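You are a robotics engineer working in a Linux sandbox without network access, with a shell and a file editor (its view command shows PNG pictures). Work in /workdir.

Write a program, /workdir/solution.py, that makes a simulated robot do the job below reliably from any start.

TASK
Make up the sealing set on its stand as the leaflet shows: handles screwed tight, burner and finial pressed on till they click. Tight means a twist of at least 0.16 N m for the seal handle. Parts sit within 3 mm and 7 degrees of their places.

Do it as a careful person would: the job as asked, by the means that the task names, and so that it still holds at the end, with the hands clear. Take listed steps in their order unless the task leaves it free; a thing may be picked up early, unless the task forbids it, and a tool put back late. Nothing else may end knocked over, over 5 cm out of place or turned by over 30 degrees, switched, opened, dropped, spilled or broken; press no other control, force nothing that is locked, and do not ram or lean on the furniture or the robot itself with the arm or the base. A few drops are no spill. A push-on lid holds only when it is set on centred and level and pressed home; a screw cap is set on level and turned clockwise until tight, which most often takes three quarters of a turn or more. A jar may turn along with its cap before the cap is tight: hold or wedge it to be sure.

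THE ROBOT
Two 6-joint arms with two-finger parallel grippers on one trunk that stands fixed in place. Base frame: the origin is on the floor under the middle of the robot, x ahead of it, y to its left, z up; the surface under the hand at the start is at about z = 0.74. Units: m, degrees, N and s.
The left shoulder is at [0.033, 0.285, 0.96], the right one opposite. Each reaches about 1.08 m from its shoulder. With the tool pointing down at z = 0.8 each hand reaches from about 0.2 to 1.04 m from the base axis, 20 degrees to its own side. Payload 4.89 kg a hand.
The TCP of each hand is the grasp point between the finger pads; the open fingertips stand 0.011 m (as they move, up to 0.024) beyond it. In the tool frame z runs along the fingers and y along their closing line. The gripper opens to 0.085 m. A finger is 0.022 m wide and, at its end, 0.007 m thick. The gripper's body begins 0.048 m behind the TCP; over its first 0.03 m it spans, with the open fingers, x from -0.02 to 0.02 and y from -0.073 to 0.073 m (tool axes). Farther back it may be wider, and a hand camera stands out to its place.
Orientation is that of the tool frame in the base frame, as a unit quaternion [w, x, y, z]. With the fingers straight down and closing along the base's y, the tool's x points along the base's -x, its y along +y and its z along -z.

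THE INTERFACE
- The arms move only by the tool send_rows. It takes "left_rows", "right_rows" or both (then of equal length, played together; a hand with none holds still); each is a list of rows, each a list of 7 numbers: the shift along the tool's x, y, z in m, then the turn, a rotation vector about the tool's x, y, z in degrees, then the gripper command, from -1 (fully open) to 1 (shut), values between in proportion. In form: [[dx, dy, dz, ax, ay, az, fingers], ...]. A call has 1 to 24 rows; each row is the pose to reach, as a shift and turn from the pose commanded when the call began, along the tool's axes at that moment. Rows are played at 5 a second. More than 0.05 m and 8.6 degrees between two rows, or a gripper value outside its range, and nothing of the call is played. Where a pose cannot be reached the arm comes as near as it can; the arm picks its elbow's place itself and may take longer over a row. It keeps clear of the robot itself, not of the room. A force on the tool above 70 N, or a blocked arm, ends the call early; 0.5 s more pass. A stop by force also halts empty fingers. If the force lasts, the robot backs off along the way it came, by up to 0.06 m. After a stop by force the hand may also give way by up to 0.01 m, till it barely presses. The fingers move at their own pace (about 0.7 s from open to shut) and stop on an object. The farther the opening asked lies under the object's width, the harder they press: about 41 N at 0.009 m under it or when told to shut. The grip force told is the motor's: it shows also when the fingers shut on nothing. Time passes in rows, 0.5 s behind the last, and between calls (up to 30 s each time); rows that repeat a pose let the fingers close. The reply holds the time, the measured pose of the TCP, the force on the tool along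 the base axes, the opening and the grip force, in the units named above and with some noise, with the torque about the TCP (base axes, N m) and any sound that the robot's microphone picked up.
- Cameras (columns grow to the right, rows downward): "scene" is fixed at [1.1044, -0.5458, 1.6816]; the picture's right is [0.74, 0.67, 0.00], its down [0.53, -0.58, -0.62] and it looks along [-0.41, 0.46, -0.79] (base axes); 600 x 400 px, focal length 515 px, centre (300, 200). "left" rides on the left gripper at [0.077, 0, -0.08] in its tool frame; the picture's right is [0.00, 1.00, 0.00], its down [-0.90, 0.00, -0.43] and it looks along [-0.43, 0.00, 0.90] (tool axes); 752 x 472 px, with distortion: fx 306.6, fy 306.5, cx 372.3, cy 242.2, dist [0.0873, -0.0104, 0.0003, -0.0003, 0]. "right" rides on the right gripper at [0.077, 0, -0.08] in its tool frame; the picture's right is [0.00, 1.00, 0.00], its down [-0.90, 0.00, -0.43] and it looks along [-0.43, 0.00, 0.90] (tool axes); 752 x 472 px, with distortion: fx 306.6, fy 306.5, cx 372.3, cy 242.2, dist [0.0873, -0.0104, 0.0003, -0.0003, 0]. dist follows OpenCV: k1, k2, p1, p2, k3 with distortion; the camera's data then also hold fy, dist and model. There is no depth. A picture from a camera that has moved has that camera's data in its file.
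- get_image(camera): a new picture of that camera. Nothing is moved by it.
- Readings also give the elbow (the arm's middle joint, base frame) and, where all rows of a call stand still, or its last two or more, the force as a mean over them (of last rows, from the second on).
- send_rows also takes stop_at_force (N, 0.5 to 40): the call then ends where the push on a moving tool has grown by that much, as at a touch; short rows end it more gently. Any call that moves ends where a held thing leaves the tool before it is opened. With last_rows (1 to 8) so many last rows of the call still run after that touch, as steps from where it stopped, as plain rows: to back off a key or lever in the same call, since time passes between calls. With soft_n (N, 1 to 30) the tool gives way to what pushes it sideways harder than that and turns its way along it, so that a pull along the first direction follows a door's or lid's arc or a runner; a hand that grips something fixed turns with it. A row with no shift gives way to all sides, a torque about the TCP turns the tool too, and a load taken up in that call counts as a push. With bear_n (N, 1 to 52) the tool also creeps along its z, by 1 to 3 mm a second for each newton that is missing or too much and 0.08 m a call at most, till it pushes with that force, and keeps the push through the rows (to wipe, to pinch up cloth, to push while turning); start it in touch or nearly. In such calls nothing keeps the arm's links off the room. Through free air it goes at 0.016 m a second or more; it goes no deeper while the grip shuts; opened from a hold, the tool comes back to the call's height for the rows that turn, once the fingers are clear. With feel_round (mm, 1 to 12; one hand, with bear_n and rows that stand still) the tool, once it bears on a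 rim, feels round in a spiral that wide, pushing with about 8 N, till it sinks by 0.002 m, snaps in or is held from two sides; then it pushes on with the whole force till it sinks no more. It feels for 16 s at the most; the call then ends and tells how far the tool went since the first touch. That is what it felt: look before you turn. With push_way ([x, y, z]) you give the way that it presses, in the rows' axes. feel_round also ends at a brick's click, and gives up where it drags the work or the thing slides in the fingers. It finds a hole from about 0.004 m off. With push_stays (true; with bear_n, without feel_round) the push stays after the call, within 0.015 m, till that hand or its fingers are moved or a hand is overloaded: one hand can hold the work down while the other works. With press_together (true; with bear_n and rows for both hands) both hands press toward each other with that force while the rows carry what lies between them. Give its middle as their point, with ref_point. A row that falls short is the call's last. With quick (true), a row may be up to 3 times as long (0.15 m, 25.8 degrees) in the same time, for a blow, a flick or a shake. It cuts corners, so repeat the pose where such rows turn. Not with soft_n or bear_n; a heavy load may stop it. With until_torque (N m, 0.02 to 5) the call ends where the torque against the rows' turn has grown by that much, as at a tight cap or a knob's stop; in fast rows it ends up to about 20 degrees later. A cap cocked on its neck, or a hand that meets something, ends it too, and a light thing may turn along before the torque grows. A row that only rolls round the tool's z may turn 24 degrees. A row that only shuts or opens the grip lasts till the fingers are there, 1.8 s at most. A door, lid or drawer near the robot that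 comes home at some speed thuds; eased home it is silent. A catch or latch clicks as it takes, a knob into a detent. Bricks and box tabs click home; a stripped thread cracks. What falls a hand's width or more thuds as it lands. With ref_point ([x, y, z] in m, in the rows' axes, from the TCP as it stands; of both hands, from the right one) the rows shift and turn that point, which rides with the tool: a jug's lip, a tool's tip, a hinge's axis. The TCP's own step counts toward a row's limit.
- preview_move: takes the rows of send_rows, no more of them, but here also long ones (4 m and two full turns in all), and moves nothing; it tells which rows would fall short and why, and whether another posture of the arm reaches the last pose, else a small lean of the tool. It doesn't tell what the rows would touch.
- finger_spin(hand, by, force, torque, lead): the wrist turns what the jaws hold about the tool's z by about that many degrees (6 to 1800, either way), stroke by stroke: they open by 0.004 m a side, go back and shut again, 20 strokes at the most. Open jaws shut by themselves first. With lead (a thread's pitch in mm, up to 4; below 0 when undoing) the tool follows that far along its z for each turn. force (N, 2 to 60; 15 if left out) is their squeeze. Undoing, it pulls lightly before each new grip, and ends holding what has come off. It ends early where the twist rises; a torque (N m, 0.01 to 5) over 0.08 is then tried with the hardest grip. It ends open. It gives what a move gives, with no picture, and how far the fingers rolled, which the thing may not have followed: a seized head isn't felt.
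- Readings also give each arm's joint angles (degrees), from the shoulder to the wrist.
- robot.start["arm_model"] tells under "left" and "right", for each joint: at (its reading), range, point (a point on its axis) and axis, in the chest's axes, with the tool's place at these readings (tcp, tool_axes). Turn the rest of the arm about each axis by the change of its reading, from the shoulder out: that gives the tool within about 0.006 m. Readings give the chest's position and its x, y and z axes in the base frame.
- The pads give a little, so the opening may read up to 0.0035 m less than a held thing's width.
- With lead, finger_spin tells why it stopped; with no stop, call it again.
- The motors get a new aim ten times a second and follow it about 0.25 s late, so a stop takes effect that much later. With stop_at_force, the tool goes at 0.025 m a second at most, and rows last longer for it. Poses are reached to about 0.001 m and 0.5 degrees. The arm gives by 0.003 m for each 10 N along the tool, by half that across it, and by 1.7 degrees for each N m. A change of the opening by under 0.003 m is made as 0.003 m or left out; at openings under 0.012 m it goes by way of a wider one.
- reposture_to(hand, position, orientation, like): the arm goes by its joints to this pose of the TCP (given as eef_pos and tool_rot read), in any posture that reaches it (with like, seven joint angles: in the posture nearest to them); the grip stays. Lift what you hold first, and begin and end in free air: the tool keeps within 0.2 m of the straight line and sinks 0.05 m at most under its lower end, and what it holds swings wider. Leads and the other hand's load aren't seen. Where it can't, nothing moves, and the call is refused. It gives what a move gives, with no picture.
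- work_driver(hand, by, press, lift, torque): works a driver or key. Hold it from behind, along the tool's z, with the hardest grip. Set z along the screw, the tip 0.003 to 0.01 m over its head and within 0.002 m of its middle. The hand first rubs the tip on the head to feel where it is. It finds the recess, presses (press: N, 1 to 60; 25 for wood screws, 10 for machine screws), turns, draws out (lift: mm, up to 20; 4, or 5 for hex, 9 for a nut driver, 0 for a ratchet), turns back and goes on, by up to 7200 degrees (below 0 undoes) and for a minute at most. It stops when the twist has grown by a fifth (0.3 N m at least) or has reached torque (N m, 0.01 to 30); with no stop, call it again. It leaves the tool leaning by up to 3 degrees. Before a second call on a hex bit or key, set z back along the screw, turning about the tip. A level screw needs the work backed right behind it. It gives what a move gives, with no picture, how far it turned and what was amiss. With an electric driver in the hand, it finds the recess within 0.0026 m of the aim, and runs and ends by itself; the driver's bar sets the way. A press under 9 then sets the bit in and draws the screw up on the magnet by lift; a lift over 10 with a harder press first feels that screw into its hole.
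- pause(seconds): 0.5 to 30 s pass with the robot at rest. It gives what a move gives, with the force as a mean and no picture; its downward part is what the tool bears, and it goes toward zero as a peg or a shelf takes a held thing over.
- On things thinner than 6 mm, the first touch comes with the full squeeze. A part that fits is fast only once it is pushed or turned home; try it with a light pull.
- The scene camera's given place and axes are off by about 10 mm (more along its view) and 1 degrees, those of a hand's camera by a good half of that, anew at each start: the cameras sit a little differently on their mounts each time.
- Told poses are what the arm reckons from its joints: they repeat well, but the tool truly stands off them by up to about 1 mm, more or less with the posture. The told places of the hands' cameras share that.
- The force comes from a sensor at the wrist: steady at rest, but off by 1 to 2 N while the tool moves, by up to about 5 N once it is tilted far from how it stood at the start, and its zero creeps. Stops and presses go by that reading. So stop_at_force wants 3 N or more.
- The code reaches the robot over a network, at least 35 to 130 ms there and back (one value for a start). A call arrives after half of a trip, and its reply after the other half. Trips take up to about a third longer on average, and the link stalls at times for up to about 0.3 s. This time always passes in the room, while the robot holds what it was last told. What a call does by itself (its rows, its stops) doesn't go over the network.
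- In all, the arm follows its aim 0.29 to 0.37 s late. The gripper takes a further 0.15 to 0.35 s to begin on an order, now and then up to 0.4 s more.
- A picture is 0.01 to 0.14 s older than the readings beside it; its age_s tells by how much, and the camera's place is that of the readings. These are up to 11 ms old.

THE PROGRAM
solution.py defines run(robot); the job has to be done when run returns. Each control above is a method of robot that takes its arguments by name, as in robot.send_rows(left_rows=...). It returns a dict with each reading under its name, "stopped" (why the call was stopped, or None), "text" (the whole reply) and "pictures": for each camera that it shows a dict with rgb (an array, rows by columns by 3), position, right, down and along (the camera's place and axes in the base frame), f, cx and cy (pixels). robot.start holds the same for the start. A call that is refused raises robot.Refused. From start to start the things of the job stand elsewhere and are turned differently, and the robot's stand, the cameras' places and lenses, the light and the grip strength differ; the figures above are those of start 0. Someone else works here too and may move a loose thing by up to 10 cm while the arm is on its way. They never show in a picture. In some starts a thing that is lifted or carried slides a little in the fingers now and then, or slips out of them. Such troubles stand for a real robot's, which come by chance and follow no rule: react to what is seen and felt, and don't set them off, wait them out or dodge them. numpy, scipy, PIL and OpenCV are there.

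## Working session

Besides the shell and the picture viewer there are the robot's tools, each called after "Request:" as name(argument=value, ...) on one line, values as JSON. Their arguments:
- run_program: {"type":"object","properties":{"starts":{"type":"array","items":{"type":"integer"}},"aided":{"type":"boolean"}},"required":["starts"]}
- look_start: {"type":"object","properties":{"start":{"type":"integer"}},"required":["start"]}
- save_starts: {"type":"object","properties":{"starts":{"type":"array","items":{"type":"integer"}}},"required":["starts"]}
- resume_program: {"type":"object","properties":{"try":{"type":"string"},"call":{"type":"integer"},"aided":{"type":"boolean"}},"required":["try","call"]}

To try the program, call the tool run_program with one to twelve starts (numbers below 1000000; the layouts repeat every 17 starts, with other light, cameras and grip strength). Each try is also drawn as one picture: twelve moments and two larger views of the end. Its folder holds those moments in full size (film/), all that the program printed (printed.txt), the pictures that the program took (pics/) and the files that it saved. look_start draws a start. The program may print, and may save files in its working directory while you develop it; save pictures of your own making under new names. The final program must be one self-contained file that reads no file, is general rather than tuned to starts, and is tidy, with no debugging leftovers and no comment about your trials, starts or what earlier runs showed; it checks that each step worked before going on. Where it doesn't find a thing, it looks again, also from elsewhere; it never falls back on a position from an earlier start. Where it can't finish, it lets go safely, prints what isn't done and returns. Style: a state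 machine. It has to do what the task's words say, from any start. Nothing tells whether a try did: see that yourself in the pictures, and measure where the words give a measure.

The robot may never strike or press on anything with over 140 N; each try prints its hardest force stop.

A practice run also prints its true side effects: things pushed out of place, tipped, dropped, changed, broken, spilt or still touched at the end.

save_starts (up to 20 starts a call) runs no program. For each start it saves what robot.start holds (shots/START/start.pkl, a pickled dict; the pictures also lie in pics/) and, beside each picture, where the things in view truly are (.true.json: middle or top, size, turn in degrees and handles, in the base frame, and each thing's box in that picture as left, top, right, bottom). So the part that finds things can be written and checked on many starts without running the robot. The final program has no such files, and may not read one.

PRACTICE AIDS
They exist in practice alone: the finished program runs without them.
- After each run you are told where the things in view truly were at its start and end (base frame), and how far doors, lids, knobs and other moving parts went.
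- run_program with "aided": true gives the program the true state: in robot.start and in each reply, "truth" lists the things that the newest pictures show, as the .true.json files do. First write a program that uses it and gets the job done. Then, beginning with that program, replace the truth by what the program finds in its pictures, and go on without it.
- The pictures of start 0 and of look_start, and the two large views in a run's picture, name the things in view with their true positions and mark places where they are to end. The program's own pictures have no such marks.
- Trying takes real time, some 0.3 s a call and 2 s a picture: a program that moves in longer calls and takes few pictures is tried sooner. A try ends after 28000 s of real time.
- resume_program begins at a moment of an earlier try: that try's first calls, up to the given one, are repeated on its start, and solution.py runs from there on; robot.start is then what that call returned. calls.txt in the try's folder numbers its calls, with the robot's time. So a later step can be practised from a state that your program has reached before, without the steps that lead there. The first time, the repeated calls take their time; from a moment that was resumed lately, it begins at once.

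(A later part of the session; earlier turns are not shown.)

```bash
cd /workdir && cat -n src/f_plan.py
```

```text
     1	
     2	
     3	# ---------------------------------------------------------------- planning
     4	
     5	PITCHES = (0, 15, -15, 30, -30, 45, -45, 60, -60, 90, -90, 135, -135, 180)
     6	SWEEP = np.array([0, 12, 25, 45, 70, 100]) * MM
     7	STEEPEST = 56
     8	RELEASE_TILTS = (0, 15, 30)
     9	
    10	
    11	@dataclass
    12	class Grasp:
    13	    """The tool's pose in the part's frame, the width held, and the opening with which the fingers come and go. A part
    14	    that is taken askew may stay up to skew wider between them."""
    15	    tool: Pose
    16	    width: float
    17	    opening: float
    18	    cost: float = 0.0
    19	    skew: float = 0.0
    20	
    21	
    22	def grasp_at(tip, pitch, width, play=4.5 * MM, cost=0.0):
    23	    R = tool_axes(0, pitch)
    24	    return Grasp(Pose(tip - R[:, 2] * fingertip(width), R), width, width + 2 * play, cost)
    25	
    26	
    27	@cache
    28	def work_grasps(kind):
    29	    """The ways to hold a part to screw or press it on: from straight above, or leaning for a longer reach."""
    30	    height, width = np.multiply(SHAPES[kind].work, MM)
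    31	    return [grasp_at(Z * (height + 11 * MM * np.sin(np.radians(abs(pitch)))), pitch, width, 3.7 * MM * (width > 0),
    32	                     abs(pitch) / 4) for pitch in (0, 8, -8, 15, -15, 22, -22)]
    33	
    34	
    35	@cache
    36	def grasps(kind):
    37	    """The ways to hold a part across its axis, the best first."""
    38	    shape, found = SHAPES[kind], []
    39	    for (low, high, width, cost), pitch in itertools.product(shape.grips, PITCHES):
    40	        axis = np.outer(np.arange(low + 0.25, high, 0.5), Z) * MM
    41	        for across, height in itertools.product(range(-12, 13, 3), np.arange(low - 8, high + 8, 2 + (high > 70) * 3)):
    42	            tip = np.array([across, 0, height]) * MM
    43	            off_axis = np.clip(across, -4.5, 4.5) if shape.square and width > 10 and abs(pitch) == 45 else 0
    44	            stretch = axis + off_axis * MM * X
    45	            x, _, z = Pose(tip, tool_axes(0, pitch)).into(stretch).T / MM
    46	            touched = (np.abs(x) < 8.5) & (z < -1) & (z > -35)
    47	            cover = touched.sum() / 2
    48	            if cover < 4:
    49	                continue
    50	            lever = abs(stretch[touched, 2].mean() - shape.middle[2]) / MM
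    51	            merit = (cost + max(12 - cover, 0) ** 2 / 14 + (35 - cover) / 25 + lever / 30
    52	                     + (abs(x[touched].mean()) + abs(off_axis)) / 3)
    53	            for play, extra in ((4.5 * MM, 0), (2.5 * MM, 2)):
    54	                grasp = grasp_at(tip, pitch, width * MM, play, merit + extra)
    55	                skin = grasp.tool.into(shape.skin[::2])
    56	                if (gripper(grasp.width + 2 * MM).distance(skin) > 0.5 * MM
    57	                        and gripper(grasp.opening).distance(np.vstack([skin + Z * by for by in SWEEP[:4]])) > 2 * MM):
    58	                    found.append(grasp)
    59	    return sorted(found, key=lambda grasp: grasp.cost)
    60	
    61	
    62	@cache
    63	def skew_grasps(kind):
    64	    """The ways to take a lying part askew or by its ends, to get it away from a wall."""
    65	    shape, found = SHAPES[kind], []
    66	    width = (shape.high - shape.low).min()
    67	    for degrees, across, depth in itertools.product(range(0, 360, 10), range(-6, 7, 3), (3, 6)):
    68	        R = turn(X, degrees) @ tool_axes(0, 90)
    69	        x, y, _ = Pose(shape.middle, R).into(shape.skin).T
    70	        between_pads = y[np.abs(x - across * MM) < 14 * MM]
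    71	        span = np.ptp(between_pads)
    72	        tcp = shape.middle + R @ [across * MM, between_pads.min() + span / 2, depth * MM - fingertip(span)]
    73	        cost = 2 * span / width + (abs(across) - depth) / 3
    74	        if span < OPEN - 6 * MM:
    75	            found.append(Grasp(Pose(tcp, R), width, span + 6 * MM, cost, span - width))
    76	    return sorted(found, key=lambda grasp: grasp.cost)
    77	
    78	
    79	def equivalents(shape, pose, either_end=False):
    80	    """The poses in which a part looks the same as in this one."""
    81	    axis = pose.R[:, 2]
    82	    lying = abs(axis[2]) < 0.9
    83	    if lying and not shape.square:
    84	        level = unit(cross(Z, axis))
    85	        pose = Pose(pose.p, np.c_[cross(level, axis), level, axis])
    86	    ends = [pose, pose @ shape.reversal] if either_end and shape.reversible else [pose]
    87	    turns = np.arange(0, 360, 90 if shape.square else 10 if lying else 15)
    88	    return [end @ flat_pose(0, 0, 0, degrees) for end in ends for degrees in turns]
    89	
    90	
    91	def crowding(gap):
    92	    return np.where(gap < 1.2 * MM, np.inf, np.maximum(6 - gap / MM, 0) ** 2 / 5)
    93	
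    94	
    95	def open_costs(poses, grasp, floors=0.0):
    96	    """What the hand's lean and its nearness to the floor cost with the part at each of the poses."""
    97	    ups = np.reshape([pose.R[2] for pose in poses], (-1, 3))
    98	    leans = np.degrees(np.arccos(np.clip(-ups @ grasp.tool.R[:, 2], -1, 1)))
    99	    lowest = (ups @ grasp.tool.out(gripper(grasp.width).corners).T).min(axis=1) + [pose.p[2] for pose in poses]
   100	    return np.where(leans > STEEPEST, np.inf, leans / 12 + crowding(lowest - floors))
   101	
   102	
   103	def best_way(room, hand, poses, grasp, limit=np.inf):
   104	    """Of the poses that a part may have, the one at which the hand comes and goes best with this grasp: its cost and
   105	    the pose, or None if all cost more than limit."""
   106	    least = open_costs(poses, grasp, room.world.floor(np.reshape([pose.p for pose in poses], (-1, 3))))
   107	    best = None
   108	    for k in np.argsort(least):
   109	        if least[k] >= limit:
   110	            break
   111	        tool = poses[k] @ grasp.tool
   112	        cost = angle_between(tool.R[:, 2], -Z) / 12
   113	        if cost + crowding(room.hand_gap(tool, grasp.width, ())) >= limit or not (arm := posture(hand.side, tool)):
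   114	            continue
   115	        _, _, elbow, _, _, wrist = arm[0]
   116	        cost += max(35 - elbow, 0) / 10 + abs(wrist) / 250 + 3 * sum(map(tool.is_near, room.world.shunned))
   117	        if cost >= limit:
   118	            continue
   119	        back = -tool.R[:, 2]
   120	        arms = [arm, *(posture(hand.side, tool.shifted(by * way)) for by in (0.06, 0.11) for way in (Z, back))]
   121	        if not all(arms[:3]):
   122	            continue
   123	        gap = room.hand_gap(tool, grasp.opening, np.outer(SWEEP, back))
   124	        if cost + crowding(gap) < limit:
   125	            gap = min(gap, room.hand_gap(tool, grasp.width, np.outer(SWEEP, Z)),
   126	                      *(room.arm_gap(arm[1]) - 8 * MM for arm in arms if arm))
   127	            if cost + crowding(gap) < limit:
   128	                limit = cost + crowding(gap)
   129	                best = limit, poses[k]
   130	    return best
   131	
   132	
   133	def stroke_room(room, hand, pose, grasp):
   134	    """How far the hand can turn a part about its axis from this pose: anticlockwise and clockwise."""
   135	    def is_free(degrees):
   136	        tool = pose @ flat_pose(0, 0, 0, degrees) @ grasp.tool
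   137	        arm = posture(hand.side, tool)
   138	        return (arm and arm[0][2] > 22 and room.arm_gap(arm[1]) > 8 * MM
   139	                and room.hand_gap(tool, grasp.opening, [-Z * 8 * MM]) > 1.5 * MM)
   140	    return [8 * len(list(itertools.takewhile(is_free, way * np.arange(8, 360, 8)))) for way in (1, -1)]
   141	
   142	
   143	def best_screwing(room, hand, poses, grasp, limit=np.inf):
   144	    """As best_way, for the pose from which the hand can turn the part farthest."""
   145	    if way := best_way(room, hand, poses, grasp, limit):
   146	        back, on = stroke_room(room, hand, way[1], grasp)
   147	        cost = way[0] + 600 / max(back + on, 1) - 1.7
   148	        for degrees in range(back, -1, -8) if back + on > 60 and cost < limit else ():
   149	            if start := best_way(room, hand, [way[1] @ flat_pose(0, 0, 0, degrees)], grasp):
   150	                return cost, start[1]
   151	    return None
   152	
   153	
   154	@dataclass
   155	class Move:
   156	    """One move of a part, from pick to goal. If it isn't final, the goal is a free place from which to go on."""
   157	    cost: float
   158	    hand: Hand
   159	    part: Thing
   160	    grasp: Grasp
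   161	    pick: Pose
   162	    goal: Pose
   163	    final: bool
   164	
   165	
   166	def best_move(room, hand, part, choices, goals, final, limit):
   167	    """The cheapest move with a grasp that suits both the part as it is and a goal; None if none is under limit."""
   168	    picks = equivalents(part.shape, part.pose, either_end=True)
   169	    best_goal = best_screwing if final and part.kind == 'handle' else best_way
   170	    best = None
   171	    for grasp in choices:
   172	        if grasp.cost >= limit:
   173	            break
   174	        if pick := best_way(room, hand, picks, grasp, limit - grasp.cost):
   175	            if goal := best_goal(room, hand, goals, grasp, limit - grasp.cost - pick[0]):
   176	                limit = grasp.cost + pick[0] + goal[0]
   177	                best = Move(limit, hand, part, grasp, pick[1], goal[1], final)
   178	    return best
   179	
   180	
   181	def reaches(hand, point, spare=0.0):
   182	    """Whether the hand gets over a point with its fingers straight down."""
   183	    outward = unit((point - shoulder(hand.side)) * [1, 1, 0])
   184	    return all(posture(hand.side, Pose(point + spare * outward + Z * height, tool_axes(bearing(outward))))
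   185	               for height in (0.04, 0.16))
   186	
   187	
   188	def free_spots(world, room, hands, near):
   189	    """The roomiest level places between the trays or in them that all the hands reach."""
   190	    points = grid_of(world.stand.pose.p, 0.4, 0.02)
   191	    ahead = world.seal_tray.pose.R[:, 0]
   192	    offsets = points - world.stand.pose.p
   193	    points = points[(offsets @ ahead > -0.22) & (offsets @ ahead < 0.12) & (np.abs(offsets @ cross(Z, ahead)) < 0.33)]
   194	    points[:, 2] = world.floor(points)
   195	    space = np.min([room.tree.query(points + Z * height)[0] for height in (0.005, 0.04)], axis=0)
   196	    order = np.argsort(-np.minimum(space, 0.07) + 0.05 * np.linalg.norm(points - near, axis=1))
   197	    spots = []
   198	    for point in points[order[space[order] > 0.03]]:
   199	        if (len(spots) < 3 and all(length(point - spot) > 0.05 for spot in spots)
   200	                and all(reaches(hand, point, 0.02) for hand in hands)):
   201	            spots.append(point)
   202	    return spots
   203	
   204	
   205	def on_foot(kind, tilt):
   206	    """Poses in which a part stands on z = 0: flat, or on the edge of its foot if it falls upright from that tilt."""
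   207	    shape = SHAPES[kind]
   208	    return [Pose().turned(turn(Y, degrees), np.sign(degrees) * shape.high * X) for degrees in {tilt, -tilt}
   209	            if tilt < 0.52 * bearing((shape.middle[2], shape.high[0]))]
   210	
   211	
   212	def standing_at(kind, spots, tilt):
   213	    return [pose @ foot for foot in on_foot(kind, tilt) for spot in spots
   214	            for pose in equivalents(SHAPES[kind], Pose(spot))]
   215	
   216	
   217	@cache
   218	def righting_grasps(kind):
   219	    """For either side of the camera, the best grasp with which to stand a lying part up on an open floor, and what
   220	    it costs apart from the pick."""
   221	    def least(poses, grasp):
   222	        return open_costs(poses, grasp).min(initial=np.inf)
   223	
   224	    lying = [resting_poses(kind, 'lying')[0] @ flat_pose(0, 0, 0, yaw) for yaw in (0, 180)]
   225	    costs = [(grasp, grasp.cost + min(least(on_foot(kind, tilt), grasp) + tilt / 6 for tilt in RELEASE_TILTS))
   226	             for grasp in grasps(kind)]
   227	    costs.sort(key=lambda entry: entry[1] + least(lying, entry[0]))
   228	    return [next(entry for entry in costs if side * entry[0].tool.R[0, 2] > 0) for side in (1, -1)]
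   229	
   230	
   231	def lying_at(room, hand, kind, spots):
   232	    """Poses in which a part lies on a spot so that the hand can then stand it up, and what that would cost."""
   233	    shape, options = SHAPES[kind], []
   234	    rests = [pose for pose in resting_poses(kind, 'lying') if abs(pose.R[2, 2]) < 0.2]
   235	    for spot, rest, (grasp, cost) in itertools.product(spots, rests[::len(rests) // 8], righting_grasps(kind)):
   236	        if room.part_gap(rest.shifted(spot + Z * MARGIN).out(shape.skin)) > 8 * MM:
   237	            if way := best_way(room, hand, equivalents(shape, rest.shifted(spot), either_end=True), grasp):
   238	                options.append((way[0] + cost + 1, way[1]))
   239	    options = sorted(options, key=lambda option: option[0])[:4]
   240	    poses = [pose for _, rest in options for pose in equivalents(shape, rest, either_end=True)]
   241	    return poses, options[0][0] if options else np.inf
   242	
   243	
   244	def free_goals(room, hand, kind, spots):
   245	    """The ways to put a part down for a hand to take it anew: sets of poses, each with what it costs later on."""
   246	    standing = [(standing_at(kind, spots, tilt), tilt / 6) for tilt in RELEASE_TILTS]
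   247	    return [*standing, lying_at(room, hand, kind, spots)]
   248	
   249	
   250	def plan_step(world, hands, step):
   251	    """Plans to put a part straight on the stand. Failing that, to stand it up or to lay it down in a free place.
   252	    None if no part can be got at."""
   253	    seats = equivalents(SHAPES[step.kind], world.seat(step, step.rest))
   254	    parts = [part for part in world.loose if part.kind == step.kind]
   255	    in_the_way = [part for part in parts if np.linalg.norm((part.skin - seats[0].p)[:, :2], axis=1).min() < 0.02]
   256	    parts = [(part, Room(world, part)) for part in in_the_way or parts]
   257	    choices = work_grasps(step.kind) if step.kind == 'handle' else grasps(step.kind)
   258	    best = None
   259	    for (part, room), hand in itertools.product(parts, hands):
   260	        switch = 0 if hand is hands[0] else 1.5
   261	        if move := best_move(room, hand, part, choices, seats, True, best.cost - switch if best else 20):
   262	            best, move.cost = move, move.cost + switch
   263	    nearest = min(hands, key=lambda hand: length(shoulder(hand.side) - seats[0].p))
   264	    for family in (grasps, skew_grasps):
   265	        if best:
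   266	            break
   267	        for (part, room), hand in itertools.product(parts, hands):
   268	            finisher = hand if reaches(hand, seats[0].p) else nearest
   269	            options = free_goals(room, finisher, step.kind, free_spots(world, room, {hand, finisher}, part.middle))
   270	            for goals, later in options if family is grasps else options[-1:]:
   271	                limit = (best.cost if best else 40) - later
   272	                if move := best_move(room, hand, part, family(step.kind), goals, False, limit):
   273	                    best, move.cost = move, move.cost + later
   274	    return best
   275	
   276	
   277	def plan_aside(world, move, held):
   278	    """Plans to put down a part that is in the fingers: in a free place, or else where it came from."""
   279	    room = Room(world, move.part)
   280	    grasp = Grasp(held.inverse(), move.grasp.width, move.grasp.opening)
   281	    spots = free_spots(world, room, [move.hand], move.hand.aim.p)
   282	    ways = (best_way(room, move.hand, goals, grasp) for goals, _ in free_goals(room, move.hand, move.part.kind, spots))
   283	    cost, goal = next(filter(None, ways), (move.cost, move.pick))
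   284	    return Move(cost, move.hand, move.part, move.grasp, move.pick, goal, False)
   285	
   286	
   287	def plan_fastening(world, hands, part):
   288	    """The hand and grasp with which to screw or press a part that is set on."""
   289	    room, poses = Room(world, part), equivalents(part.shape, part.pose)
   290	    best_goal = best_screwing if part.kind == 'handle' else best_way
   291	    moves = [Move(way[0] + grasp.cost + 1.5 * switch, hand, part, grasp, way[1], way[1], True)
   292	             for (switch, hand), grasp in itertools.product(enumerate(hands), work_grasps(part.kind))
   293	             if (way := best_goal(room, hand, poses, grasp))]
   294	    if not moves:
   295	        raise Trouble('there is no room to fasten the part')
   296	    return min(moves, key=lambda move: move.cost)
```

```bash
cd /workdir && cat -n src/d_arm.py src/b_shapes.py; cat dev/hook.py dev/rec.py dev/sh.sh dev/ed.py dev/build.sh
```

```text
     1	
     2	
     3	# ---------------------------------------------------------------- the arms
     4	
     5	JOINT_LIMITS = np.array([(-100, 100), (-60, 105), (15, 158), (-20, 215), (25, 155), (-171, 171)])
     6	SIGN = {'left': 1, 'right': -1}
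     7	DOWN = np.diag([-1.0, 1, -1])
     8	SHUT = 0.0
     9	
    10	
    11	class Trouble(Exception):
    12	    """A step did not work out; the state machine decides how to go on."""
    13	
    14	
    15	def tool_axes(yaw, pitch=0.0):
    16	    return turn(Z, yaw) @ DOWN @ turn(Y, pitch)
    17	
    18	
    19	def shoulder(side):
    20	    return np.array([0.06, 0.42 * SIGN[side], 0.96])
    21	
    22	
    23	def posture(side, tool):
    24	    """The arm's joint angles and the middles of its joints from the hand to the shoulder; None if out of reach.
    25	    The last angle grows as the tool turns about its own z."""
    26	    mirror = np.array([1, -SIGN[side], 1])
    27	    base = shoulder('right')
    28	    x, z = tool.R[:, 0] * mirror, tool.R[:, 2] * mirror
    29	    wrist = tool.p * mirror - 0.242 * z - base
    30	    if length(wrist[:2]) < 0.2:
    31	        return None
    32	    pan = np.arctan2(wrist[1], wrist[0]) - np.arcsin(0.134 / length(wrist[:2]))
    33	    ahead, aside = np.array([[np.cos(pan), np.sin(pan), 0], [-np.sin(pan), np.cos(pan), 0]])
    34	    link = unit(cross(z, aside))
    35	    knuckle = wrist - 0.1 * link
    36	    bend = ((knuckle @ ahead) ** 2 + knuckle[2] ** 2 - 0.425 ** 2 - 0.392 ** 2) / (2 * 0.425 * 0.392)
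    37	    if abs(bend) > 1:
    38	        return None
    39	    elbow = np.arccos(bend)
    40	    lift = np.arctan2(knuckle @ ahead, knuckle[2]) - np.arctan2(0.392 * np.sin(elbow), 0.425 + 0.392 * bend)
    41	    angles = np.degrees([pan, lift, elbow, lift + elbow + np.pi / 2 - np.arctan2(link @ ahead, link[2]),
    42	                         np.arccos(z @ aside), -SIGN[side] * np.arctan2(cross(x, link) @ z, -link @ x)])
    43	    if (angles < JOINT_LIMITS[:, 0]).any() or (angles > JOINT_LIMITS[:, 1]).any():
    44	        return None
    45	    elbow_at = 0.425 * (np.sin(lift) * ahead + np.cos(lift) * Z)
    46	    joints = np.array([wrist + 0.11 * z, wrist, knuckle, knuckle - 0.14 * aside, elbow_at, elbow_at + 0.138 * aside,
    47	                       0.138 * aside])
    48	    return angles, (joints + base) * mirror
    49	
    50	
    51	def within_reach(side, tool):
    52	    """The pose, drawn toward the shoulder until the arm reaches it."""
    53	    inward = unit((shoulder(side) - tool.p) * [1, 1, 0])
    54	    for by in np.arange(0, 0.4, 0.01):
    55	        if posture(side, tool.shifted(by * inward)):
    56	            return tool.shifted((by + 0.01) * inward) if by else tool
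    57	    raise Trouble(f'a place is out of reach of the {side} arm')
    58	
    59	
    60	def vantage(side, target, yaw, distance, pitch=0):
    61	    """A pose of the tool in which its camera looks at the target from a distance, between and ahead of the fingers."""
    62	    R = tool_axes(bearing(target - shoulder(side)) + yaw, pitch)
    63	    return within_reach(side, Pose(target - R @ (CAMERA_PLACE + distance * unit(Z - 0.3 * X)), R))
    64	
    65	
    66	def between(side, start, goal):
    67	    """A function from 0..1 to the poses on the straight way, twisting round the way that the wrist allows, and the
    68	    way's length and turn."""
    69	    axis, tilt = unit(cross(start.R[:, 2], goal.R[:, 2])), angle_between(start.R[:, 2], goal.R[:, 2])
    70	    twist = bearing(((turn(axis, tilt) @ start.R).T @ goal.R)[:, 0])
    71	    ends = [posture(side, pose) for pose in (start, goal)]
    72	    if None not in ends:
    73	        wanted = ends[1][0][5] - ends[0][0][5]
    74	        twist = wanted + wrap(twist - wanted)
    75	
    76	    def at(share):
    77	        return Pose(start.p + share * (goal.p - start.p), turn(axis, tilt * share) @ start.R @ turn(Z, twist * share))
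    78	    return at, length(goal.p - start.p), float(np.hypot(tilt, twist))
    79	
    80	
    81	def eased(effort):
    82	    """Shares of a way that takes so many full-speed rows, with a soft start and end."""
    83	    for count in itertools.count(1):
    84	        rows = np.arange(1, count + 1)
    85	        steps = np.minimum(np.minimum(0.5 * rows, 0.22 * rows[::-1] ** 1.4), 1)
    86	        if steps.sum() >= effort:
    87	            return np.cumsum(steps) / steps.sum()
    88	
    89	
    90	class Hand:
    91	    """One arm. pose is where its tool is measured to be, aim where it was told to go."""
    92	
    93	    def __init__(self, robot, side):
    94	        self.robot, self.side = robot, side
    95	        self.camera = Camera()
    96	        self.asked, self.clicked = OPEN, False
    97	        self.read(robot.start)
    98	        self.lose_aim()
    99	
   100	    def read(self, reply):
   101	        side = self.side
   102	        w, x, y, z = reply[side + '_tool_rot']
   103	        self.pose = Pose(reply[side + '_eef_pos'], Rotation.from_quat([x, y, z, w]).as_matrix())
   104	        self.force, self.torque = np.array(reply[side + '_force']), np.array(reply[side + '_ft_torque'])
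   105	        self.opening, self.squeeze = reply[side + '_grip_width'], reply[side + '_grip_force']
   106	        self.text, self.stopped = reply.get('text', ''), reply.get('stopped')
   107	        self.clicked |= any(line.startswith('heard') and ('snap' in line or 'click' in line)
   108	                            for line in self.text.splitlines())
   109	
   110	    def lose_aim(self):
   111	        self.aim, self.doubt = self.pose, np.diag([1.5 * MM] * 3 + [0.02] * 3) ** 2
   112	
   113	    def move_aim(self, pose):
   114	        """Rows are relative to the aim, so an error in its turn grows into an error of place along the way."""
   115	        growth = np.eye(6)
   116	        growth[:3, 3:] = np.cross(np.eye(3), pose.p - self.aim.p).T
   117	        self.aim, self.doubt = pose, growth @ self.doubt @ growth.T + np.diag([0.03 * MM] * 3 + [1e-4] * 3) ** 2
   118	
   119	    def correct_aim(self):
   120	        """In free air the tool stands close to its aim: a Kalman step brings the two together."""
   121	        gap = np.r_[self.pose.p - self.aim.p, Rotation.from_matrix(self.pose.R @ self.aim.R.T).as_rotvec()]
   122	        noise = np.diag([0.5 * MM] * 3 + [0.004] * 3) ** 2
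   123	        if gap @ np.linalg.solve(self.doubt + noise, gap) > 40:
   124	            return self.lose_aim()
   125	        gain = self.doubt @ np.linalg.inv(self.doubt + noise)
   126	        change = gain @ gap
   127	        self.aim = Pose(self.aim.p + change[:3], turn(np.degrees(change[3:]), 1) @ self.aim.R)
   128	        self.doubt -= gain @ self.doubt
   129	
   130	    def play(self, poses, **options):
   131	        """Sends the tool through the poses, one a row. Returns whether it went all the way."""
   132	        fingers = float(np.clip(1 - 2 * self.asked / OPEN, -1, 1))
   133	        for first in range(0, len(poses), 24):
   134	            batch = poses[first:first + 24]
   135	            steps = [self.aim.inverse() @ pose for pose in batch]
   136	            rows = [[*step.p.tolist(), *Rotation.from_matrix(step.R).as_rotvec(degrees=True).tolist(), fingers]
   137	                    for step in steps]
   138	            self.read(self.robot.send_rows(**{self.side + '_rows': rows}, **options))
   139	            if self.stopped and "row's line" in self.text:
   140	                way = unit(batch[-1].p - self.aim.p)
   141	                self.move_aim(self.aim.shifted(way * ((self.pose.p - self.aim.p) @ way)))
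   142	                self.doubt[:3, :3] += np.outer(way, way) * MM ** 2
   143	                return False
   144	            if self.stopped or 'out of reach' in self.text or 'bear_n' in options:
   145	                self.lose_aim()
   146	                return False
   147	            self.move_aim(batch[-1])
   148	        return True
   149	
   150	    def travel(self, *goals, speed=0.07):
   151	        poses = []
   152	        for start, goal in zip([self.aim, *goals], goals):
   153	            at, distance, degrees = between(self.side, start, goal)
   154	            if distance > 0.05 * MM or degrees > 0.05:
   155	                poses += [at(share) for share in eased(max(distance / speed, degrees / 20))]
   156	        if poses:
   157	            if not self.play(poses + poses[-1:], quick=True):
   158	                raise Trouble(f'the {self.side} arm was stopped on its way')
   159	            self.correct_aim()
   160	
   161	    def feel(self, way, newtons, row=5 * MM):
   162	        """Moves by way until something pushes back. Returns whether it did."""
   163	        count = max(int(np.ceil(length(way) / row)), 1)
   164	        return not self.play([self.aim.shifted(way * k / count) for k in range(1, count + 1)], stop_at_force=newtons)
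   165	
   166	    def rest(self, rows=2, **options):
   167	        return self.play([self.aim] * rows, **options)
   168	
   169	    def fingers(self, opening):
   170	        self.asked = opening
   171	        self.rest(1)
   172	
   173	    def downward(self):
   174	        return (-self.aim.R[2]).tolist()
   175	
   176	    def holds(self, grasp):
   177	        narrowest, widest = max(grasp.width - 6 * MM, 3 * MM), grasp.width + grasp.skew + 3 * MM
   178	        return self.asked == SHUT and narrowest < self.opening < widest
   179	
   180	    def look(self):
   181	        picture = self.robot.get_image(camera=self.side)['pictures'][self.side]
   182	        return View(picture, self.camera, self.pose, self.opening)
   183	
   184	
   185	# ---------------------------------------------------------------- the things (mm)
   186	
   187	SOCKETS = [(-98, 45), (-36, 45), (26, 45)]
   188	WELL = (94, 43)
   189	BATON_HOLES = [(-100, -50), (-58, -50), (-16, -50), (26, -50)]
   190	SPINDLE = (88, -42)
   191	LEAFLET_LEAN = 30
   192	TRAYS = {'left': 'lamp tray', 'right': 'seal tray'}
   193	FLOORS = {'lamp tray': TRAY_FLOOR, 'seal tray': TRAY_FLOOR, 'stand': STAND_HEIGHT}
   194	
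   195	
   196	def tray(half_x, half_y, *fittings):
   197	    walls = [Box((-half_x, half_x), (side * half_y, side * (half_y - 4)), (5, 13)) for side in (-1, 1)]
   198	    walls += [Box((side * half_x, side * (half_x - 4)), (-half_y, half_y), (5, 13)) for side in (-1, 1)]
   199	    return Shape(*walls, *fittings, outlined=False,
   200	                 rims=[square_rim(0, 0, 13, half_x - 4.2, half_y - 4.2, 6),
   201	                       square_rim(0, 0, 13, half_x - 0.3, half_y - 0.3, 6, dark_inside=False)])
   202	
   203	
   204	def spool(colour):
   205	    return Part(colour, Lathe((21.3, 0), (21.3, 17)), rims=[bore(4.2), bore(4.2, 17)],
   206	                grips=[(0, 17, 42, 0)], reversible=True)
   207	
   208	
   209	def baton(colour):
   210	    return Part(colour, Box((-5.75, 5.75), (-5.75, 5.75), (0, 90), 1.2), step=2 * MM,
   211	                grips=[(35, 90, 12, 0)], square=True, reversible=True)
   212	
   213	
   214	SHAPES = {
   215	    'stand': Shape(Box((-130, 130), (-85, 85), (0, 28)), Lathe((3.5, 28), (3.5, 74), at=SPINDLE), outlined=False,
   216	                   rims=[square_rim(0, 0, 28, 130, 85, 6, dark_inside=False), round_rim(*WELL, 28, 22.6, 2.5),
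   217	                         *(square_rim(x, y, 28, 13.5, 13.5, 2.5) for x, y in SOCKETS),
   218	                         *(square_rim(x, y, 28, 6.6, 6.6) for x, y in BATON_HOLES)]),
   219	    'lamp tray': tray(120, 105, Box((-97.5, -68.5), (-85, 85), (5, 19))),
   220	    'seal tray': tray(110, 100, *(Lathe((3, 5), (3, 17), at=(-68, y)) for y in (-60, 0, 60))),
   221	    'leaflet': Shape(Box((-213, 213), (0, 300), (-3, 0)), outlined=False,
   222	                     rims=[square_rim(0, 150, 0, 213, 150, 8, dark_inside=False)]),
   223	    'die': Part('brass', Box((-12.9, 12.9), (-12.9, 12.9), (0, 26), 1.3), Lathe((3.8, 26), (3.8, 48), (3.2, 49)),
   224	                grips=[(0, 26, 26, 0), (27, 48, 7.6, 4)], square=True),
   225	    'ferrule': Part('steel', Lathe((10.45, 0), (10.45, 12)), rims=[bore(4.2), bore(4.2, 12)],
   226	                    grips=[(0, 12, 21, 0)], reversible=True),
   227	    'handle': Part('dark wood', Lathe((10, 0), (9.9, 16.5), (7.3, 26.6), (13.45, 39.6), (13.5, 61.5), (6.9, 68)),
   228	                   grips=[(40, 61, 27.7, 0), (0, 16, 20, 3)], work=(45, 27.7), tilts=(0, 86, 180)),
   229	    'lamp': Part('copper', Lathe((21.5, 0), (21.5, 33.4), (7.4, 40), (7.4, 48.5)),
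   230	                 grips=[(0, 33, 43.7, 0), (40, 48.5, 15, 3)]),
   231	    'burner': Part('brass', Lathe((12.5, 0), (12.5, 14.2), (5.8, 14.3), (5.8, 21.7), (2.3, 23.7), (2.3, 28.4)),
   232	                   rims=[bore(7.6)], grips=[(0, 14, 26, 0), (14.5, 22, 12, 1)], work=(15.5, 12), tilts=(0, 90, 125)),
   233	    'snuffer': Part('steel', Lathe((9.3, 0), (9.3, 21.6), (5.6, 24.7), (1, 26)), rims=[bore(6.6)],
   234	                    grips=[(0, 21.5, 18.8, 0)], tilts=(0, 90, 180)),
   235	    'green spool': spool('green'),
   236	    'red spool': spool('red'),
   237	    'finial': Part('brass', Lathe((8.7, 0), (8.7, 15.5), (5.2, 17.3), (1, 18)), rims=[bore(3.8)],
   238	                   grips=[(0, 15, 17.6, 0)], work=(21, 0), tilts=(0, 90, 180)),
   239	    'red baton': baton('red'),
   240	    'green baton': baton('green'),
   241	    'blue baton': baton('blue'),
   242	}
   243	
   244	
   245	@dataclass
   246	class Step:
   247	    """A part's place on the stand: its axis, and the height of its underside where it first meets the opening or pin
   248	    (entry), where it comes to rest when set on, and where it is home. on is the step of the part that carries it;
   249	    part is the part once it is set on."""
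   250	    name: str
   251	    kind: str
   252	    place: tuple
   253	    entry: float
   254	    rest: float
   255	    home: float
   256	    on: object = None
   257	    part: Thing = None
   258	    done: bool = False
   259	
   260	    @property
   261	    def depth(self):
   262	        return (self.entry - self.rest) * MM
   263	
   264	
   265	def leaflet_steps():
   266	    dies = [Step(f'die {k}', 'die', place, 28, 14, 14) for k, place in enumerate(SOCKETS, 1)]
   267	    ferrules = [Step(f'ferrule {k}', 'ferrule', die.place, 63, 40, 40, die) for k, die in enumerate(dies, 1)]
   268	    handles = [Step(f'handle {k}', 'handle', die.place, 63, 59.5, 52, die) for k, die in enumerate(dies, 1)]
   269	    lamp = Step('lamp', 'lamp', WELL, 28, 14, 14)
   270	    burner = Step('burner', 'burner', WELL, 63, 56, 54, lamp)
   271	    colours = ('red', 'red', 'green', 'blue')
   272	    return [*dies, *ferrules, *handles, lamp, burner, Step('snuffer', 'snuffer', WELL, 82, 68, 68, burner),
   273	            Step('green spool', 'green spool', SPINDLE, 74, 28, 28),
   274	            Step('red spool', 'red spool', SPINDLE, 74, 45, 45),
   275	            Step('finial', 'finial', SPINDLE, 74, 66, 64.5),
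   276	            *(Step(f'baton {k} ({colour})', f'{colour} baton', place, 28, 14, 14)
   277	              for k, (colour, place) in enumerate(zip(colours, BATON_HOLES), 1))]


# ---- dev hook
import sys, os, json, traceback
sys.path.insert(0, '/workdir/dev')
import ckpt
ckpt.NS = globals()
def _pp(p): return f'{p.p * 1000} tilt {angle_between(p.R[:, 2], Z):.1f} az {bearing(p.R[:, 2]):.0f} yaw {bearing(p.R[:, 0]):.1f}'
def _wrap(owner, name, say):
    f = getattr(owner, name) if owner else globals()[name]
    def g(*a, **k):
        t0 = time.process_time(); before = [x.pose for x in a if isinstance(x, Thing)]
        r = f(*a, **k)
        m = say(r, before, *a, **k)
        if m: log(f'   {name} {time.process_time() - t0:.1f}s:', m)
        return r
    if owner: setattr(owner, name, g)
    else: globals()[name] = g
_quiet = [0]
def _search(self, *a, _f=World.search, **k):
    _quiet[0] = 1; t0 = time.process_time(); n = len(self.loose); r = _f(self, *a, **k); _quiet[0] = 0
    log(f'   search {time.process_time() - t0:.1f}s missing', dict(self.missing()))
    for t in self.loose[n:]: log('      ', t.kind, _pp(t.pose))
    return r
World.search = _search
_wrap(World, 'settle', lambda r, b, w, part, *a, **k: None if _quiet[0] else f'{part.kind} like {r if r is None else round(r, 2)} d={(part.pose.p - b[0].p) * 1000} tilt {part.tilt:.0f}')
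_wrap(World, 'fit_seated', lambda r, b, w, part, *a, **k: f'{part.kind} like {r if r is None else round(r, 2)} d={(part.pose.p - b[0].p) * 1000} at {w.stand.pose.into(part.pose.p) * 1000}')
_wrap(World, 'refit_stand', lambda r, b, w, *a: f'{r} {_pp(w.stand.pose)}')
_wrap(World, 'find_tray', lambda r, b, w, kind, *a: f'{kind} {r} {_pp(w.fixtures[kind].pose) if kind in w.fixtures else None}')
_wrap(World, 'find_leaflet', lambda r, b, w, *a: _pp(w.fixtures['leaflet'].pose))
_wrap(None, 'calibrate', lambda r, b, stand, views: f'{r} {views[0].camera.mount} {_pp(stand.pose)} wood {views[0].camera.wood}')
_wrap(None, 'fit_held', lambda r, b, part, held, view, others, *a: f'd={(r.out(part.shape.middle) - held.out(part.shape.middle)) * 1000} turn={Rotation.from_matrix(r.R @ held.R.T).as_rotvec(degrees=True)} sup={support([trace(view, part, others, 1.5)], part.pose)}')
def _move(m, *a):
    if m is None: return "None"
    tip = m.grasp.tool.out(Z * fingertip(m.grasp.width)) * 1000
    return f'{m.hand.side} cost {m.cost:.1f} pitch {angle_between(m.grasp.tool.R[:, 2], -Z):.0f} tip {tip} open {m.grasp.opening * 1000:.1f} final {m.final} pick {_pp(m.pick)} goal {_pp(m.goal)}'
for _n in ('plan_step', 'plan_aside', 'plan_fastening'): _wrap(None, _n, _move)
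_print = print
def print(*a, **k):
    if 'file' in k or not (CONF.get('drop') and ', ' in str(a[0]) and ': the' in str(a[0])): _print(*a, **k)
    if 'file' not in k: log('!!!', *a)
CONF = json.load(open('/workdir/dev/conf.json'))
class DevJob(Job):
    def __getattribute__(self, name):
        f = object.__getattribute__(self, name)
        if name.upper() in State.__members__ and sys._getframe(1).f_code.co_name == 'run':
            def g():
                n = self.robot.n
                log(f'== {name.upper()} [{self.step.name if self.step else ""}] after call {n}')
                if not os.path.exists(f'ck{n:04d}.pkl'): ckpt.save((name, dict(self.__dict__)), f'ck{n:04d}.pkl')
                if self.step and CONF.get('until') and self.step.name.startswith(CONF['until']): raise SystemExit
                if self.robot.last['time_s'] > CONF.get('cap', 2200): raise SystemExit
                return f()
            return g
        return f
def run(robot):
    rec = Rec(robot)
    if 'scene' in robot.start.get('pictures', {}): pickle.dump(dict(robot.start), open('start.pkl', 'wb'))
    job = DevJob.__new__(DevJob)
    try:
        if robot.start.get('time_s', 0) > 0:
            name, job.__dict__ = ckpt.load(CONF['resume'], rec)
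            rec.n = int(CONF['resume'][-8:-4])
            job.run(State[name.upper()])
        else:
            job.__init__(rec); job.run()
    except SystemExit: pass
    except Exception: print(traceback.format_exc()[-900:])
    ckpt.save(('end', dict(job.__dict__)), 'ckend.pkl')
    print('time', rec.last['time_s'], 'calls', rec.n)
_wrap(Job, 'lower_to', lambda r, b, j, *a: f'short {r * 1000:.1f} slid {j.slid * 1000:.1f}')
_wrap(Job, 'is_caught', lambda r, b, j: f'{r}')

if CONF.get('drop'):
    _D = {'rng': None, 'armed': False, 'had': set()}
    def _carry(self, _f=Job.carry):
        if _D['rng'] is None: _D['rng'] = np.random.default_rng([CONF.get('seed', 0), int(abs(self.world.stand.pose.p[0]) * 1e6)])
        if self.step.name not in _D['had']:
            _D['had'].add(self.step.name)
            _D['armed'] = _D['rng'].uniform() < CONF['drop'].get(self.step.kind.split()[-1], 0)
        return _f(self)
    Job.carry = _carry
    def _play(self, poses, _f=Hand.play, **o):
        if not (_D['armed'] and o.get('quick')): return _f(self, poses, **o)
        _D['armed'] = False
        k = min(int(_D['rng'].integers(len(poses))), 20); batch = (poses + poses[-1:] * 4)[:k + 4]
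        steps = [self.aim.inverse() @ p for p in batch]
        log('   FORCED DROP at row', k, 'of', len(poses))
        rows = [[*s.p.tolist(), *Rotation.from_matrix(s.R).as_rotvec(degrees=True).tolist(), 1.0 if i < k else float(1 - 2 * (self.opening + .005) / OPEN)] for i, s in enumerate(steps)]
        self.read(self.robot.send_rows(**{self.side + '_rows': rows}, quick=True)); self.lose_aim(); self.rest(1)
        return False
    Hand.play = _play
    def _finish(self, _f=Job.finish):
        st, W = self.step, self.world
        if not st or st.done or self.inspections: return _f(self)
        _f(self); log('!!! SKIPPED', st.name)
        out = [s for s in W.steps if s.place == st.place and not s.done]
        W.steps = [s for s in W.steps if not any(s is o for o in out)]
        return State.CHOOSE
    Job.finish = _finish
_START = int(os.getcwd().split('start')[-1]) if 'start' in os.getcwd() else -1
if CONF.get('slide'):
    _S = {'rng': np.random.default_rng(_START), 'had': set()}
    def _grasp(self, _f=Job.grasp):
        m = self.move
        if self.step.name not in _S['had'] and m.final:
            _S['had'].add(self.step.name)
            if _S['rng'].uniform() < CONF['slide']:
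                self.held = m.grasp.tool.inverse(); s = min(self.slack(m.part.pose @ m.grasp.tool), (.0135 if m.part.kind == 'handle' else .022)) * _S['rng'].uniform(.25, 1); self.held = None
                log(f'   FORCED SLIDE {s * 1000:.1f}'); m.part.pose = m.part.pose.shifted(Z * s)
        return _f(self)
    Job.grasp = _grasp
    def _choose(self, _f=Job.choose):
        st = next((s for s in self.world.steps if not s.done), None); W = self.world
        if _START in CONF.get('fake', []) and st and st.name in ('die 3', 'ferrule 3') and 'fake' + st.name not in _S['had'] and W.has_part(st):
            _S['had'].add('fake' + st.name); st.part = [p for p in W.loose if p.kind == st.kind][0]; W.loose.remove(st.part); st.part.pose = W.seat(st, st.home); st.done = True
            log('   FORCED FAKE', st.name)
        return _f(self)
    Job.choose = _choose
    def _insert(self, _f=Job.insert):
        if _START in CONF.get('off', []) and self.step.name == 'handle 2' and 'off' not in _S['had']:
            _S['had'].add('off'); self.move.goal = self.move.goal.shifted(X * 7 * MM); log('   FORCED OFF')
        return _f(self)
    Job.insert = _insert


# ---- dev recorder
import pickle, time
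np.set_printoptions(precision=2, suppress=True, linewidth=200)
LOG = open('log.txt', 'w')
def log(*a): print(*a, file=LOG, flush=True)
class Rec:
    def __init__(s, robot):
        s.robot = robot; s.start = robot.start; s.Refused = robot.Refused; s.n = 0; s.last = robot.start
    def __getattr__(s, name):
        def call(**kw):
            r = getattr(s.robot, name)(**kw); s.n += 1
            if name == 'get_image':
                d = dict(r); d['last'] = {k: v for k, v in s.last.items() if k != 'pictures'}
                pickle.dump(d, open(f'v{s.n:04d}.pkl', 'wb')); log(f'#{s.n} picture', kw['camera'])
            elif name != 'preview_move':
                s.last = r
                side = kw.get('hand') or ('left' if 'left_rows' in kw else 'right')
                ex = [l for l in r['text'].split('\n') if not l.startswith(('left_', 'right_', 'chest', 'time_s', 'hardest', 'stops so')) and 'joints allow' not in l]
                o = {k: v for k, v in kw.items() if 'rows' not in k and k != 'hand'}
                log(f"#{s.n} t={r['time_s']} {name[:6]} {side[0]} {len(kw.get(side + '_rows', []))} {o if o != {'quick': True} else 'q'} p={np.array(r[side + '_eef_pos']) * 1000} F={r[side + '_force']} T={r[side + '_ft_torque']} w={r[side + '_grip_width'] * 1000:.1f}/{r[side + '_grip_force']}", *ex)
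            return r
        return call
sh () 
{ 
    awk -v a="$2" -v b="$3" '$0~a{f=1} f&&$0~b{exit} f' runs/$1/log.txt | awk '/picture/{p=p" "$1;next} /^#/{next} /settle|find_tray|refit_stand|== (CHOOSE|RECOVER|PLAN)/{next} {print $0 (p?"  <"p">":""); p=""}' | cut -c1-${W:-190}
}
def edit(f, *pairs):
    p = '/workdir/src/' + f; s = open(p).read()
    for a, b in zip(pairs[::2], pairs[1::2]):
        assert s.count(a) == 1, (s.count(a), a)
        s = s.replace(a, b)
    open(p, 'w').write(s)
def swap(f, start, end, new):
    p = '/workdir/src/' + f; s = open(p).read()
    assert s.count(start) == 1, (s.count(start), start)
    i = s.index(start); j = s.index(end, i + len(start)) if end else len(s)
    open(p, 'w').write(s[:i] + new + s[j:])
#!/bin/bash
# build.sh        -> dev build with logging;  build.sh final -> plain
cd /workdir
if [ "$1" = final ]; then cat src/*.py > solution.py; else cat src/*.py dev/rec.py dev/hook.py > solution.py; fi
python -c "import ast;ast.parse(open('solution.py').read())" && wc -l solution.py
```

```bash
cd /workdir && ls runs | grep 025; for r in runs/025_*; do echo == $r; cut -c1-120 $r/printed.txt | uniq -c | head -30; done
```

```text
025_start1600
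025_start1601
025_start1602
025_start1603
025_start1604
025_start1605
025_start1606
025_start1607
== runs/025_start1600
      1 die 1, GRASP: the fingers shut to 8 mm, not on the part
      1 die 1, APPROACH: the part is not where it was
      1 die 1, CARRY: the part has slipped out
      1 die 2, GRASP: the fingers shut to 8 mm, not on the part
      1 handle 1, CARRY: the right arm was stopped on its way
      1 handle 3, CARRY: the right arm was stopped on its way
      2 handle 3, INSERT: what should carry the part is not there
      2 die 3, GRASP: the fingers shut to 8 mm, not on the part
      1 die 3, APPROACH: the part is not where it was
      1 burner, CHECK: there is no room for the left arm
     12 burner, PRESS: the part does not click
      1 Not done: burner, snuffer, green spool, red spool, finial, baton 1 (red), baton 2 (red), baton 3 (green), baton 4 (blue)
      1 time 1561.7 calls 799
== runs/025_start1601
      2 die 1, GRASP: the fingers shut to 8 mm, not on the part
      1 die 2, GRASP: the fingers shut to 8 mm, not on the part
      1 die 3, GRASP: the fingers shut to 8 mm, not on the part
      1 die 3, APPROACH: the part is not where it was
      1 handle 2, CHECK: the part is not in its place
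      1 handle 2, SCREW: the handle is no longer between the fingers
     11 handle 2, SCREW: the fingers met something on their way
      1 Not done: handle 2, handle 3, lamp, burner, snuffer, green spool, red spool, finial, baton 1 (red), baton 2 (red), baton
      1 time 1187.6 calls 438
== runs/025_start1602
      1 die 1, GRASP: the right arm was stopped on its way
      2 die 2, GRASP: the fingers shut to 8 mm, not on the part
      1 die 3, GRASP: the fingers shut to 0 mm, not on the part
      1 die 3, APPROACH: the part is not where it was
      1 die 3, CARRY: the right arm was stopped on its way
      1 ferrule 2, CARRY: the right arm was stopped on its way
      1 handle 2, CHECK: the part is not in its place
      1 handle 2, APPROACH: the part is not where it was
      1 handle 2, SCREW: the handle is no longer between the fingers
      1 handle 3, PLAN: no part can be got at
      1 lamp, APPROACH: the part is not where it was
      3 burner, GRASP: the fingers shut to 12 mm, not on the part
      1 burner, APPROACH: the part is not where it was
      1 The sealing set is made up.
      1 time 1802.2 calls 773
== runs/025_start1603
      1 snuffer, GRASP: the fingers shut to 0 mm, not on the part
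      1 The sealing set is made up.
      1 time 1403.8 calls 676
== runs/025_start1604
      1 die 3, GRASP: the fingers shut to 8 mm, not on the part
      1 die 3, APPROACH: the part is not where it was
      1 handle 3, APPROACH: there is no room for the right arm
      1 The sealing set is made up.
      1 time 1084.5 calls 524
== runs/025_start1605
      1 die 3, GRASP: the fingers shut to 8 mm, not on the part
      1 die 3, APPROACH: the part is not where it was
      1 The sealing set is made up.
      1 time 1091.0 calls 517
== runs/025_start1606
      2 die 1, GRASP: the fingers shut to 8 mm, not on the part
      1 die 1, APPROACH: the part is not where it was
      5 die 2, GRASP: the fingers shut to 8 mm, not on the part
      1 die 2, INSERT: the part does not go in
      1 lamp, GRASP: the fingers shut to 16 mm, not on the part
      1 lamp, APPROACH: the part is not where it was
      1 The sealing set is made up.
      1 time 1448.5 calls 668
== runs/025_start1607
      1 burner, GRASP: the fingers shut to 5 mm, not on the part
      2 burner, GRASP: the fingers shut to 12 mm, not on the part
      1 burner, APPROACH: the part is not where it was
      1 The sealing set is made up.
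      1 time 1140.1 calls 536
```

```bash
cd /workdir && . dev/sh.sh; W=150 sh 025_start1601 'APPROACH .handle 2' 'XXXX' | head -75
```

```text
== APPROACH [handle 2] after call 227
== GRASP [handle 2] after call 229  < #229>
== CARRY [handle 2] after call 233
   fit_held 0.0s: d=[ 0.06 -0.08 -0.63] turn=[-0.05  0.13 -0.  ] sup=(0.8998543620109558, 140)  < #235>
   fit_seated 0.0s: die like 0.58 d=[-0.03 -0.37  0.  ] at [-36.3   44.41  14.  ]
== INSERT [handle 2] after call 235
   FORCED OFF
   lower_to 0.0s: short 4.0 slid -0.6
   lower_to 0.0s: short 0.8 slid -0.6
== SCREW [handle 2] after call 239
== CHECK [handle 2] after call 267
   fit_seated 0.0s: handle like 0.19 d=[ 0.4  -0.3   0.29] at [-34.59  37.21  52.29]  < #268>
   fit_seated 0.1s: handle like 0.25 d=[ 0.23 -0.42 -0.64] at [-34.75  37.34  51.36]  < #270 #272 #274>
!!! handle 2, CHECK: the part is not in its place
== FIND [handle 2] after call 275
   fit_seated 0.1s: handle like 0.91 d=[-1.    0.69 -7.45] at [-35.91  45.56  52.05]  < #277 #279 #281>
   search 243.6s missing {'handle': 1}
   search 50.6s missing {'handle': 1}  < #284 #286 #288>
   search 197.9s missing {'handle': 1}  < #291 #293 #295>
   fit_seated 0.1s: handle like 0.87 d=[-1.06  0.85 -7.33] at [-35.77  45.66  52.17]  < #297 #299 #301>
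   search 310.5s missing {'handle': 1}
   fit_seated 0.1s: handle like 0.94 d=[-0.72  0.77 -6.9 ] at [-35.76  45.32  52.6 ]  < #303 #305 #307>
   search 22.2s missing {'handle': 1}
   search 25.4s missing {'handle': 1}  < #310 #312 #314>
   search 20.6s missing {'handle': 1}  < #317 #319 #321>
   fit_seated 0.1s: handle like 0.99 d=[-0.78  0.58 -7.77] at [-35.95  45.32  51.73]  < #323 #325 #327>
   search 258.5s missing {}
       handle [707.84 -66.75 773.74] tilt 10.0 az 10 yaw 10.0
   fit_seated 0.1s: handle like 0.87 d=[-0.9   0.54 -7.64] at [-36.02  45.42  51.86]  < #329 #331 #333>
   search 301.2s missing {'handle': 1}
   search 247.3s missing {'handle': 1}  < #335 #337 #339>
   search 105.6s missing {'handle': 1}  < #341 #343 #345>
   plan_step 0.0s: right cost 0.2 pitch 0 tip [ 0.  0. 45.] open 35.1 final True pick [ 620.85 -221.09  745.  ] tilt 0.0 az 0 yaw 0.0 goal [697.75 -68
== APPROACH [handle 2] after call 345
== GRASP [handle 2] after call 347  < #347>
== CARRY [handle 2] after call 351
   fit_held 0.1s: d=[-0.05 -0.29 -0.7 ] turn=[-0.1   0.02  0.  ] sup=(0.5804782509803772, 140)  < #353>
   fit_seated 0.0s: die like 0.12 d=[-0.44  0.22  0.  ] at [-36.2  44.9  14. ]
== INSERT [handle 2] after call 353
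   lower_to 0.0s: short 19.1 slid -0.7
   lower_to 0.0s: short 18.8 slid -0.7
   lower_to 0.0s: short 18.8 slid -0.7
== SCREW [handle 2] after call 360
!!! handle 2, SCREW: the handle is no longer between the fingers
== SCREW [handle 2] after call 386
   plan_fastening 0.7s: right cost 0.1 pitch 0 tip [ 0.  0. 45.] open 35.1 final True pick [697.68 -68.44 799.4 ] tilt 0.0 az 0 yaw -174.6 goal [697.6
   fit_seated 0.0s: handle like 0.83 d=[ 0.37  0.51 -5.04] at [-35.61  44.68  54.46]  < #388>
!!! handle 2, SCREW: the fingers met something on their way
== SCREW [handle 2] after call 391
   plan_fastening 0.8s: right cost 0.1 pitch 0 tip [ 0.  0. 45.] open 35.1 final True pick [698.05 -67.93 794.36] tilt 0.0 az 0 yaw -171.6 goal [698.0
   fit_seated 0.0s: handle like 0.76 d=[-0.1   0.13 -0.15] at [-35.51  44.81  54.31]  < #393>
!!! handle 2, SCREW: the fingers met something on their way
== SCREW [handle 2] after call 396
   plan_fastening 0.8s: right cost 0.1 pitch 0 tip [ 0.  0. 45.] open 35.1 final True pick [697.95 -67.8  794.22] tilt 0.0 az 0 yaw -176.6 goal [697.9
   fit_seated 0.0s: handle like 0.79 d=[ 0.21  0.03 -0.17] at [-35.43  44.62  54.14]  < #398>
!!! handle 2, SCREW: the fingers met something on their way
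== SCREW [handle 2] after call 401
   plan_fastening 0.8s: right cost 0.1 pitch 0 tip [ 0.  0. 45.] open 35.1 final True pick [698.16 -67.77 794.05] tilt 0.0 az 0 yaw -173.6 goal [698.1
   fit_seated 0.0s: handle like 0.73 d=[ 0.04 -0.03 -0.22] at [-35.45  44.57  53.93]  < #403>
!!! handle 2, SCREW: the fingers met something on their way
== SCREW [handle 2] after call 406
   plan_fastening 0.8s: right cost 0.1 pitch 0 tip [ 0.  0. 45.] open 35.1 final True pick [698.19 -67.8  793.83] tilt 0.0 az 0 yaw -178.6 goal [698.1
   fit_seated 0.0s: handle like 0.71 d=[ 0.04 -0.06  0.11] at [-35.5   44.52  54.03]  < #408>
!!! handle 2, SCREW: the fingers met something on their way
== SCREW [handle 2] after call 410
   plan_fastening 0.8s: right cost 0.1 pitch 0 tip [ 0.  0. 45.] open 35.1 final True pick [698.23 -67.87 793.94] tilt 0.0 az 0 yaw -175.6 goal [698.2
   fit_seated 0.0s: handle like 0.76 d=[-0.06  0.03  0.29] at [-35.49  44.59  54.32]  < #412>
!!! handle 2, SCREW: the fingers met something on their way
== SCREW [handle 2] after call 415
   plan_fastening 0.8s: right cost 0.1 pitch 0 tip [ 0.  0. 45.] open 35.1 final True pick [698.17 -67.83 794.23] tilt 0.0 az 0 yaw -172.6 goal [698.1
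   fit_seated 0.0s: handle like 0.77 d=[ 0.03  0.   -0.56] at [-35.48  44.56  53.76]  < #417>
!!! handle 2, SCREW: the fingers met something on their way
== SCREW [handle 2] after call 419
   plan_fastening 0.8s: right cost 0.1 pitch 0 tip [ 0.  0. 45.] open 35.1 final True pick [698.2  -67.83 793.67] tilt 0.0 az 0 yaw -177.6 goal [698.2
   fit_seated 0.0s: handle like 0.81 d=[-0.14  0.02  0.62] at [-35.49  44.7   54.39]  < #421>
```

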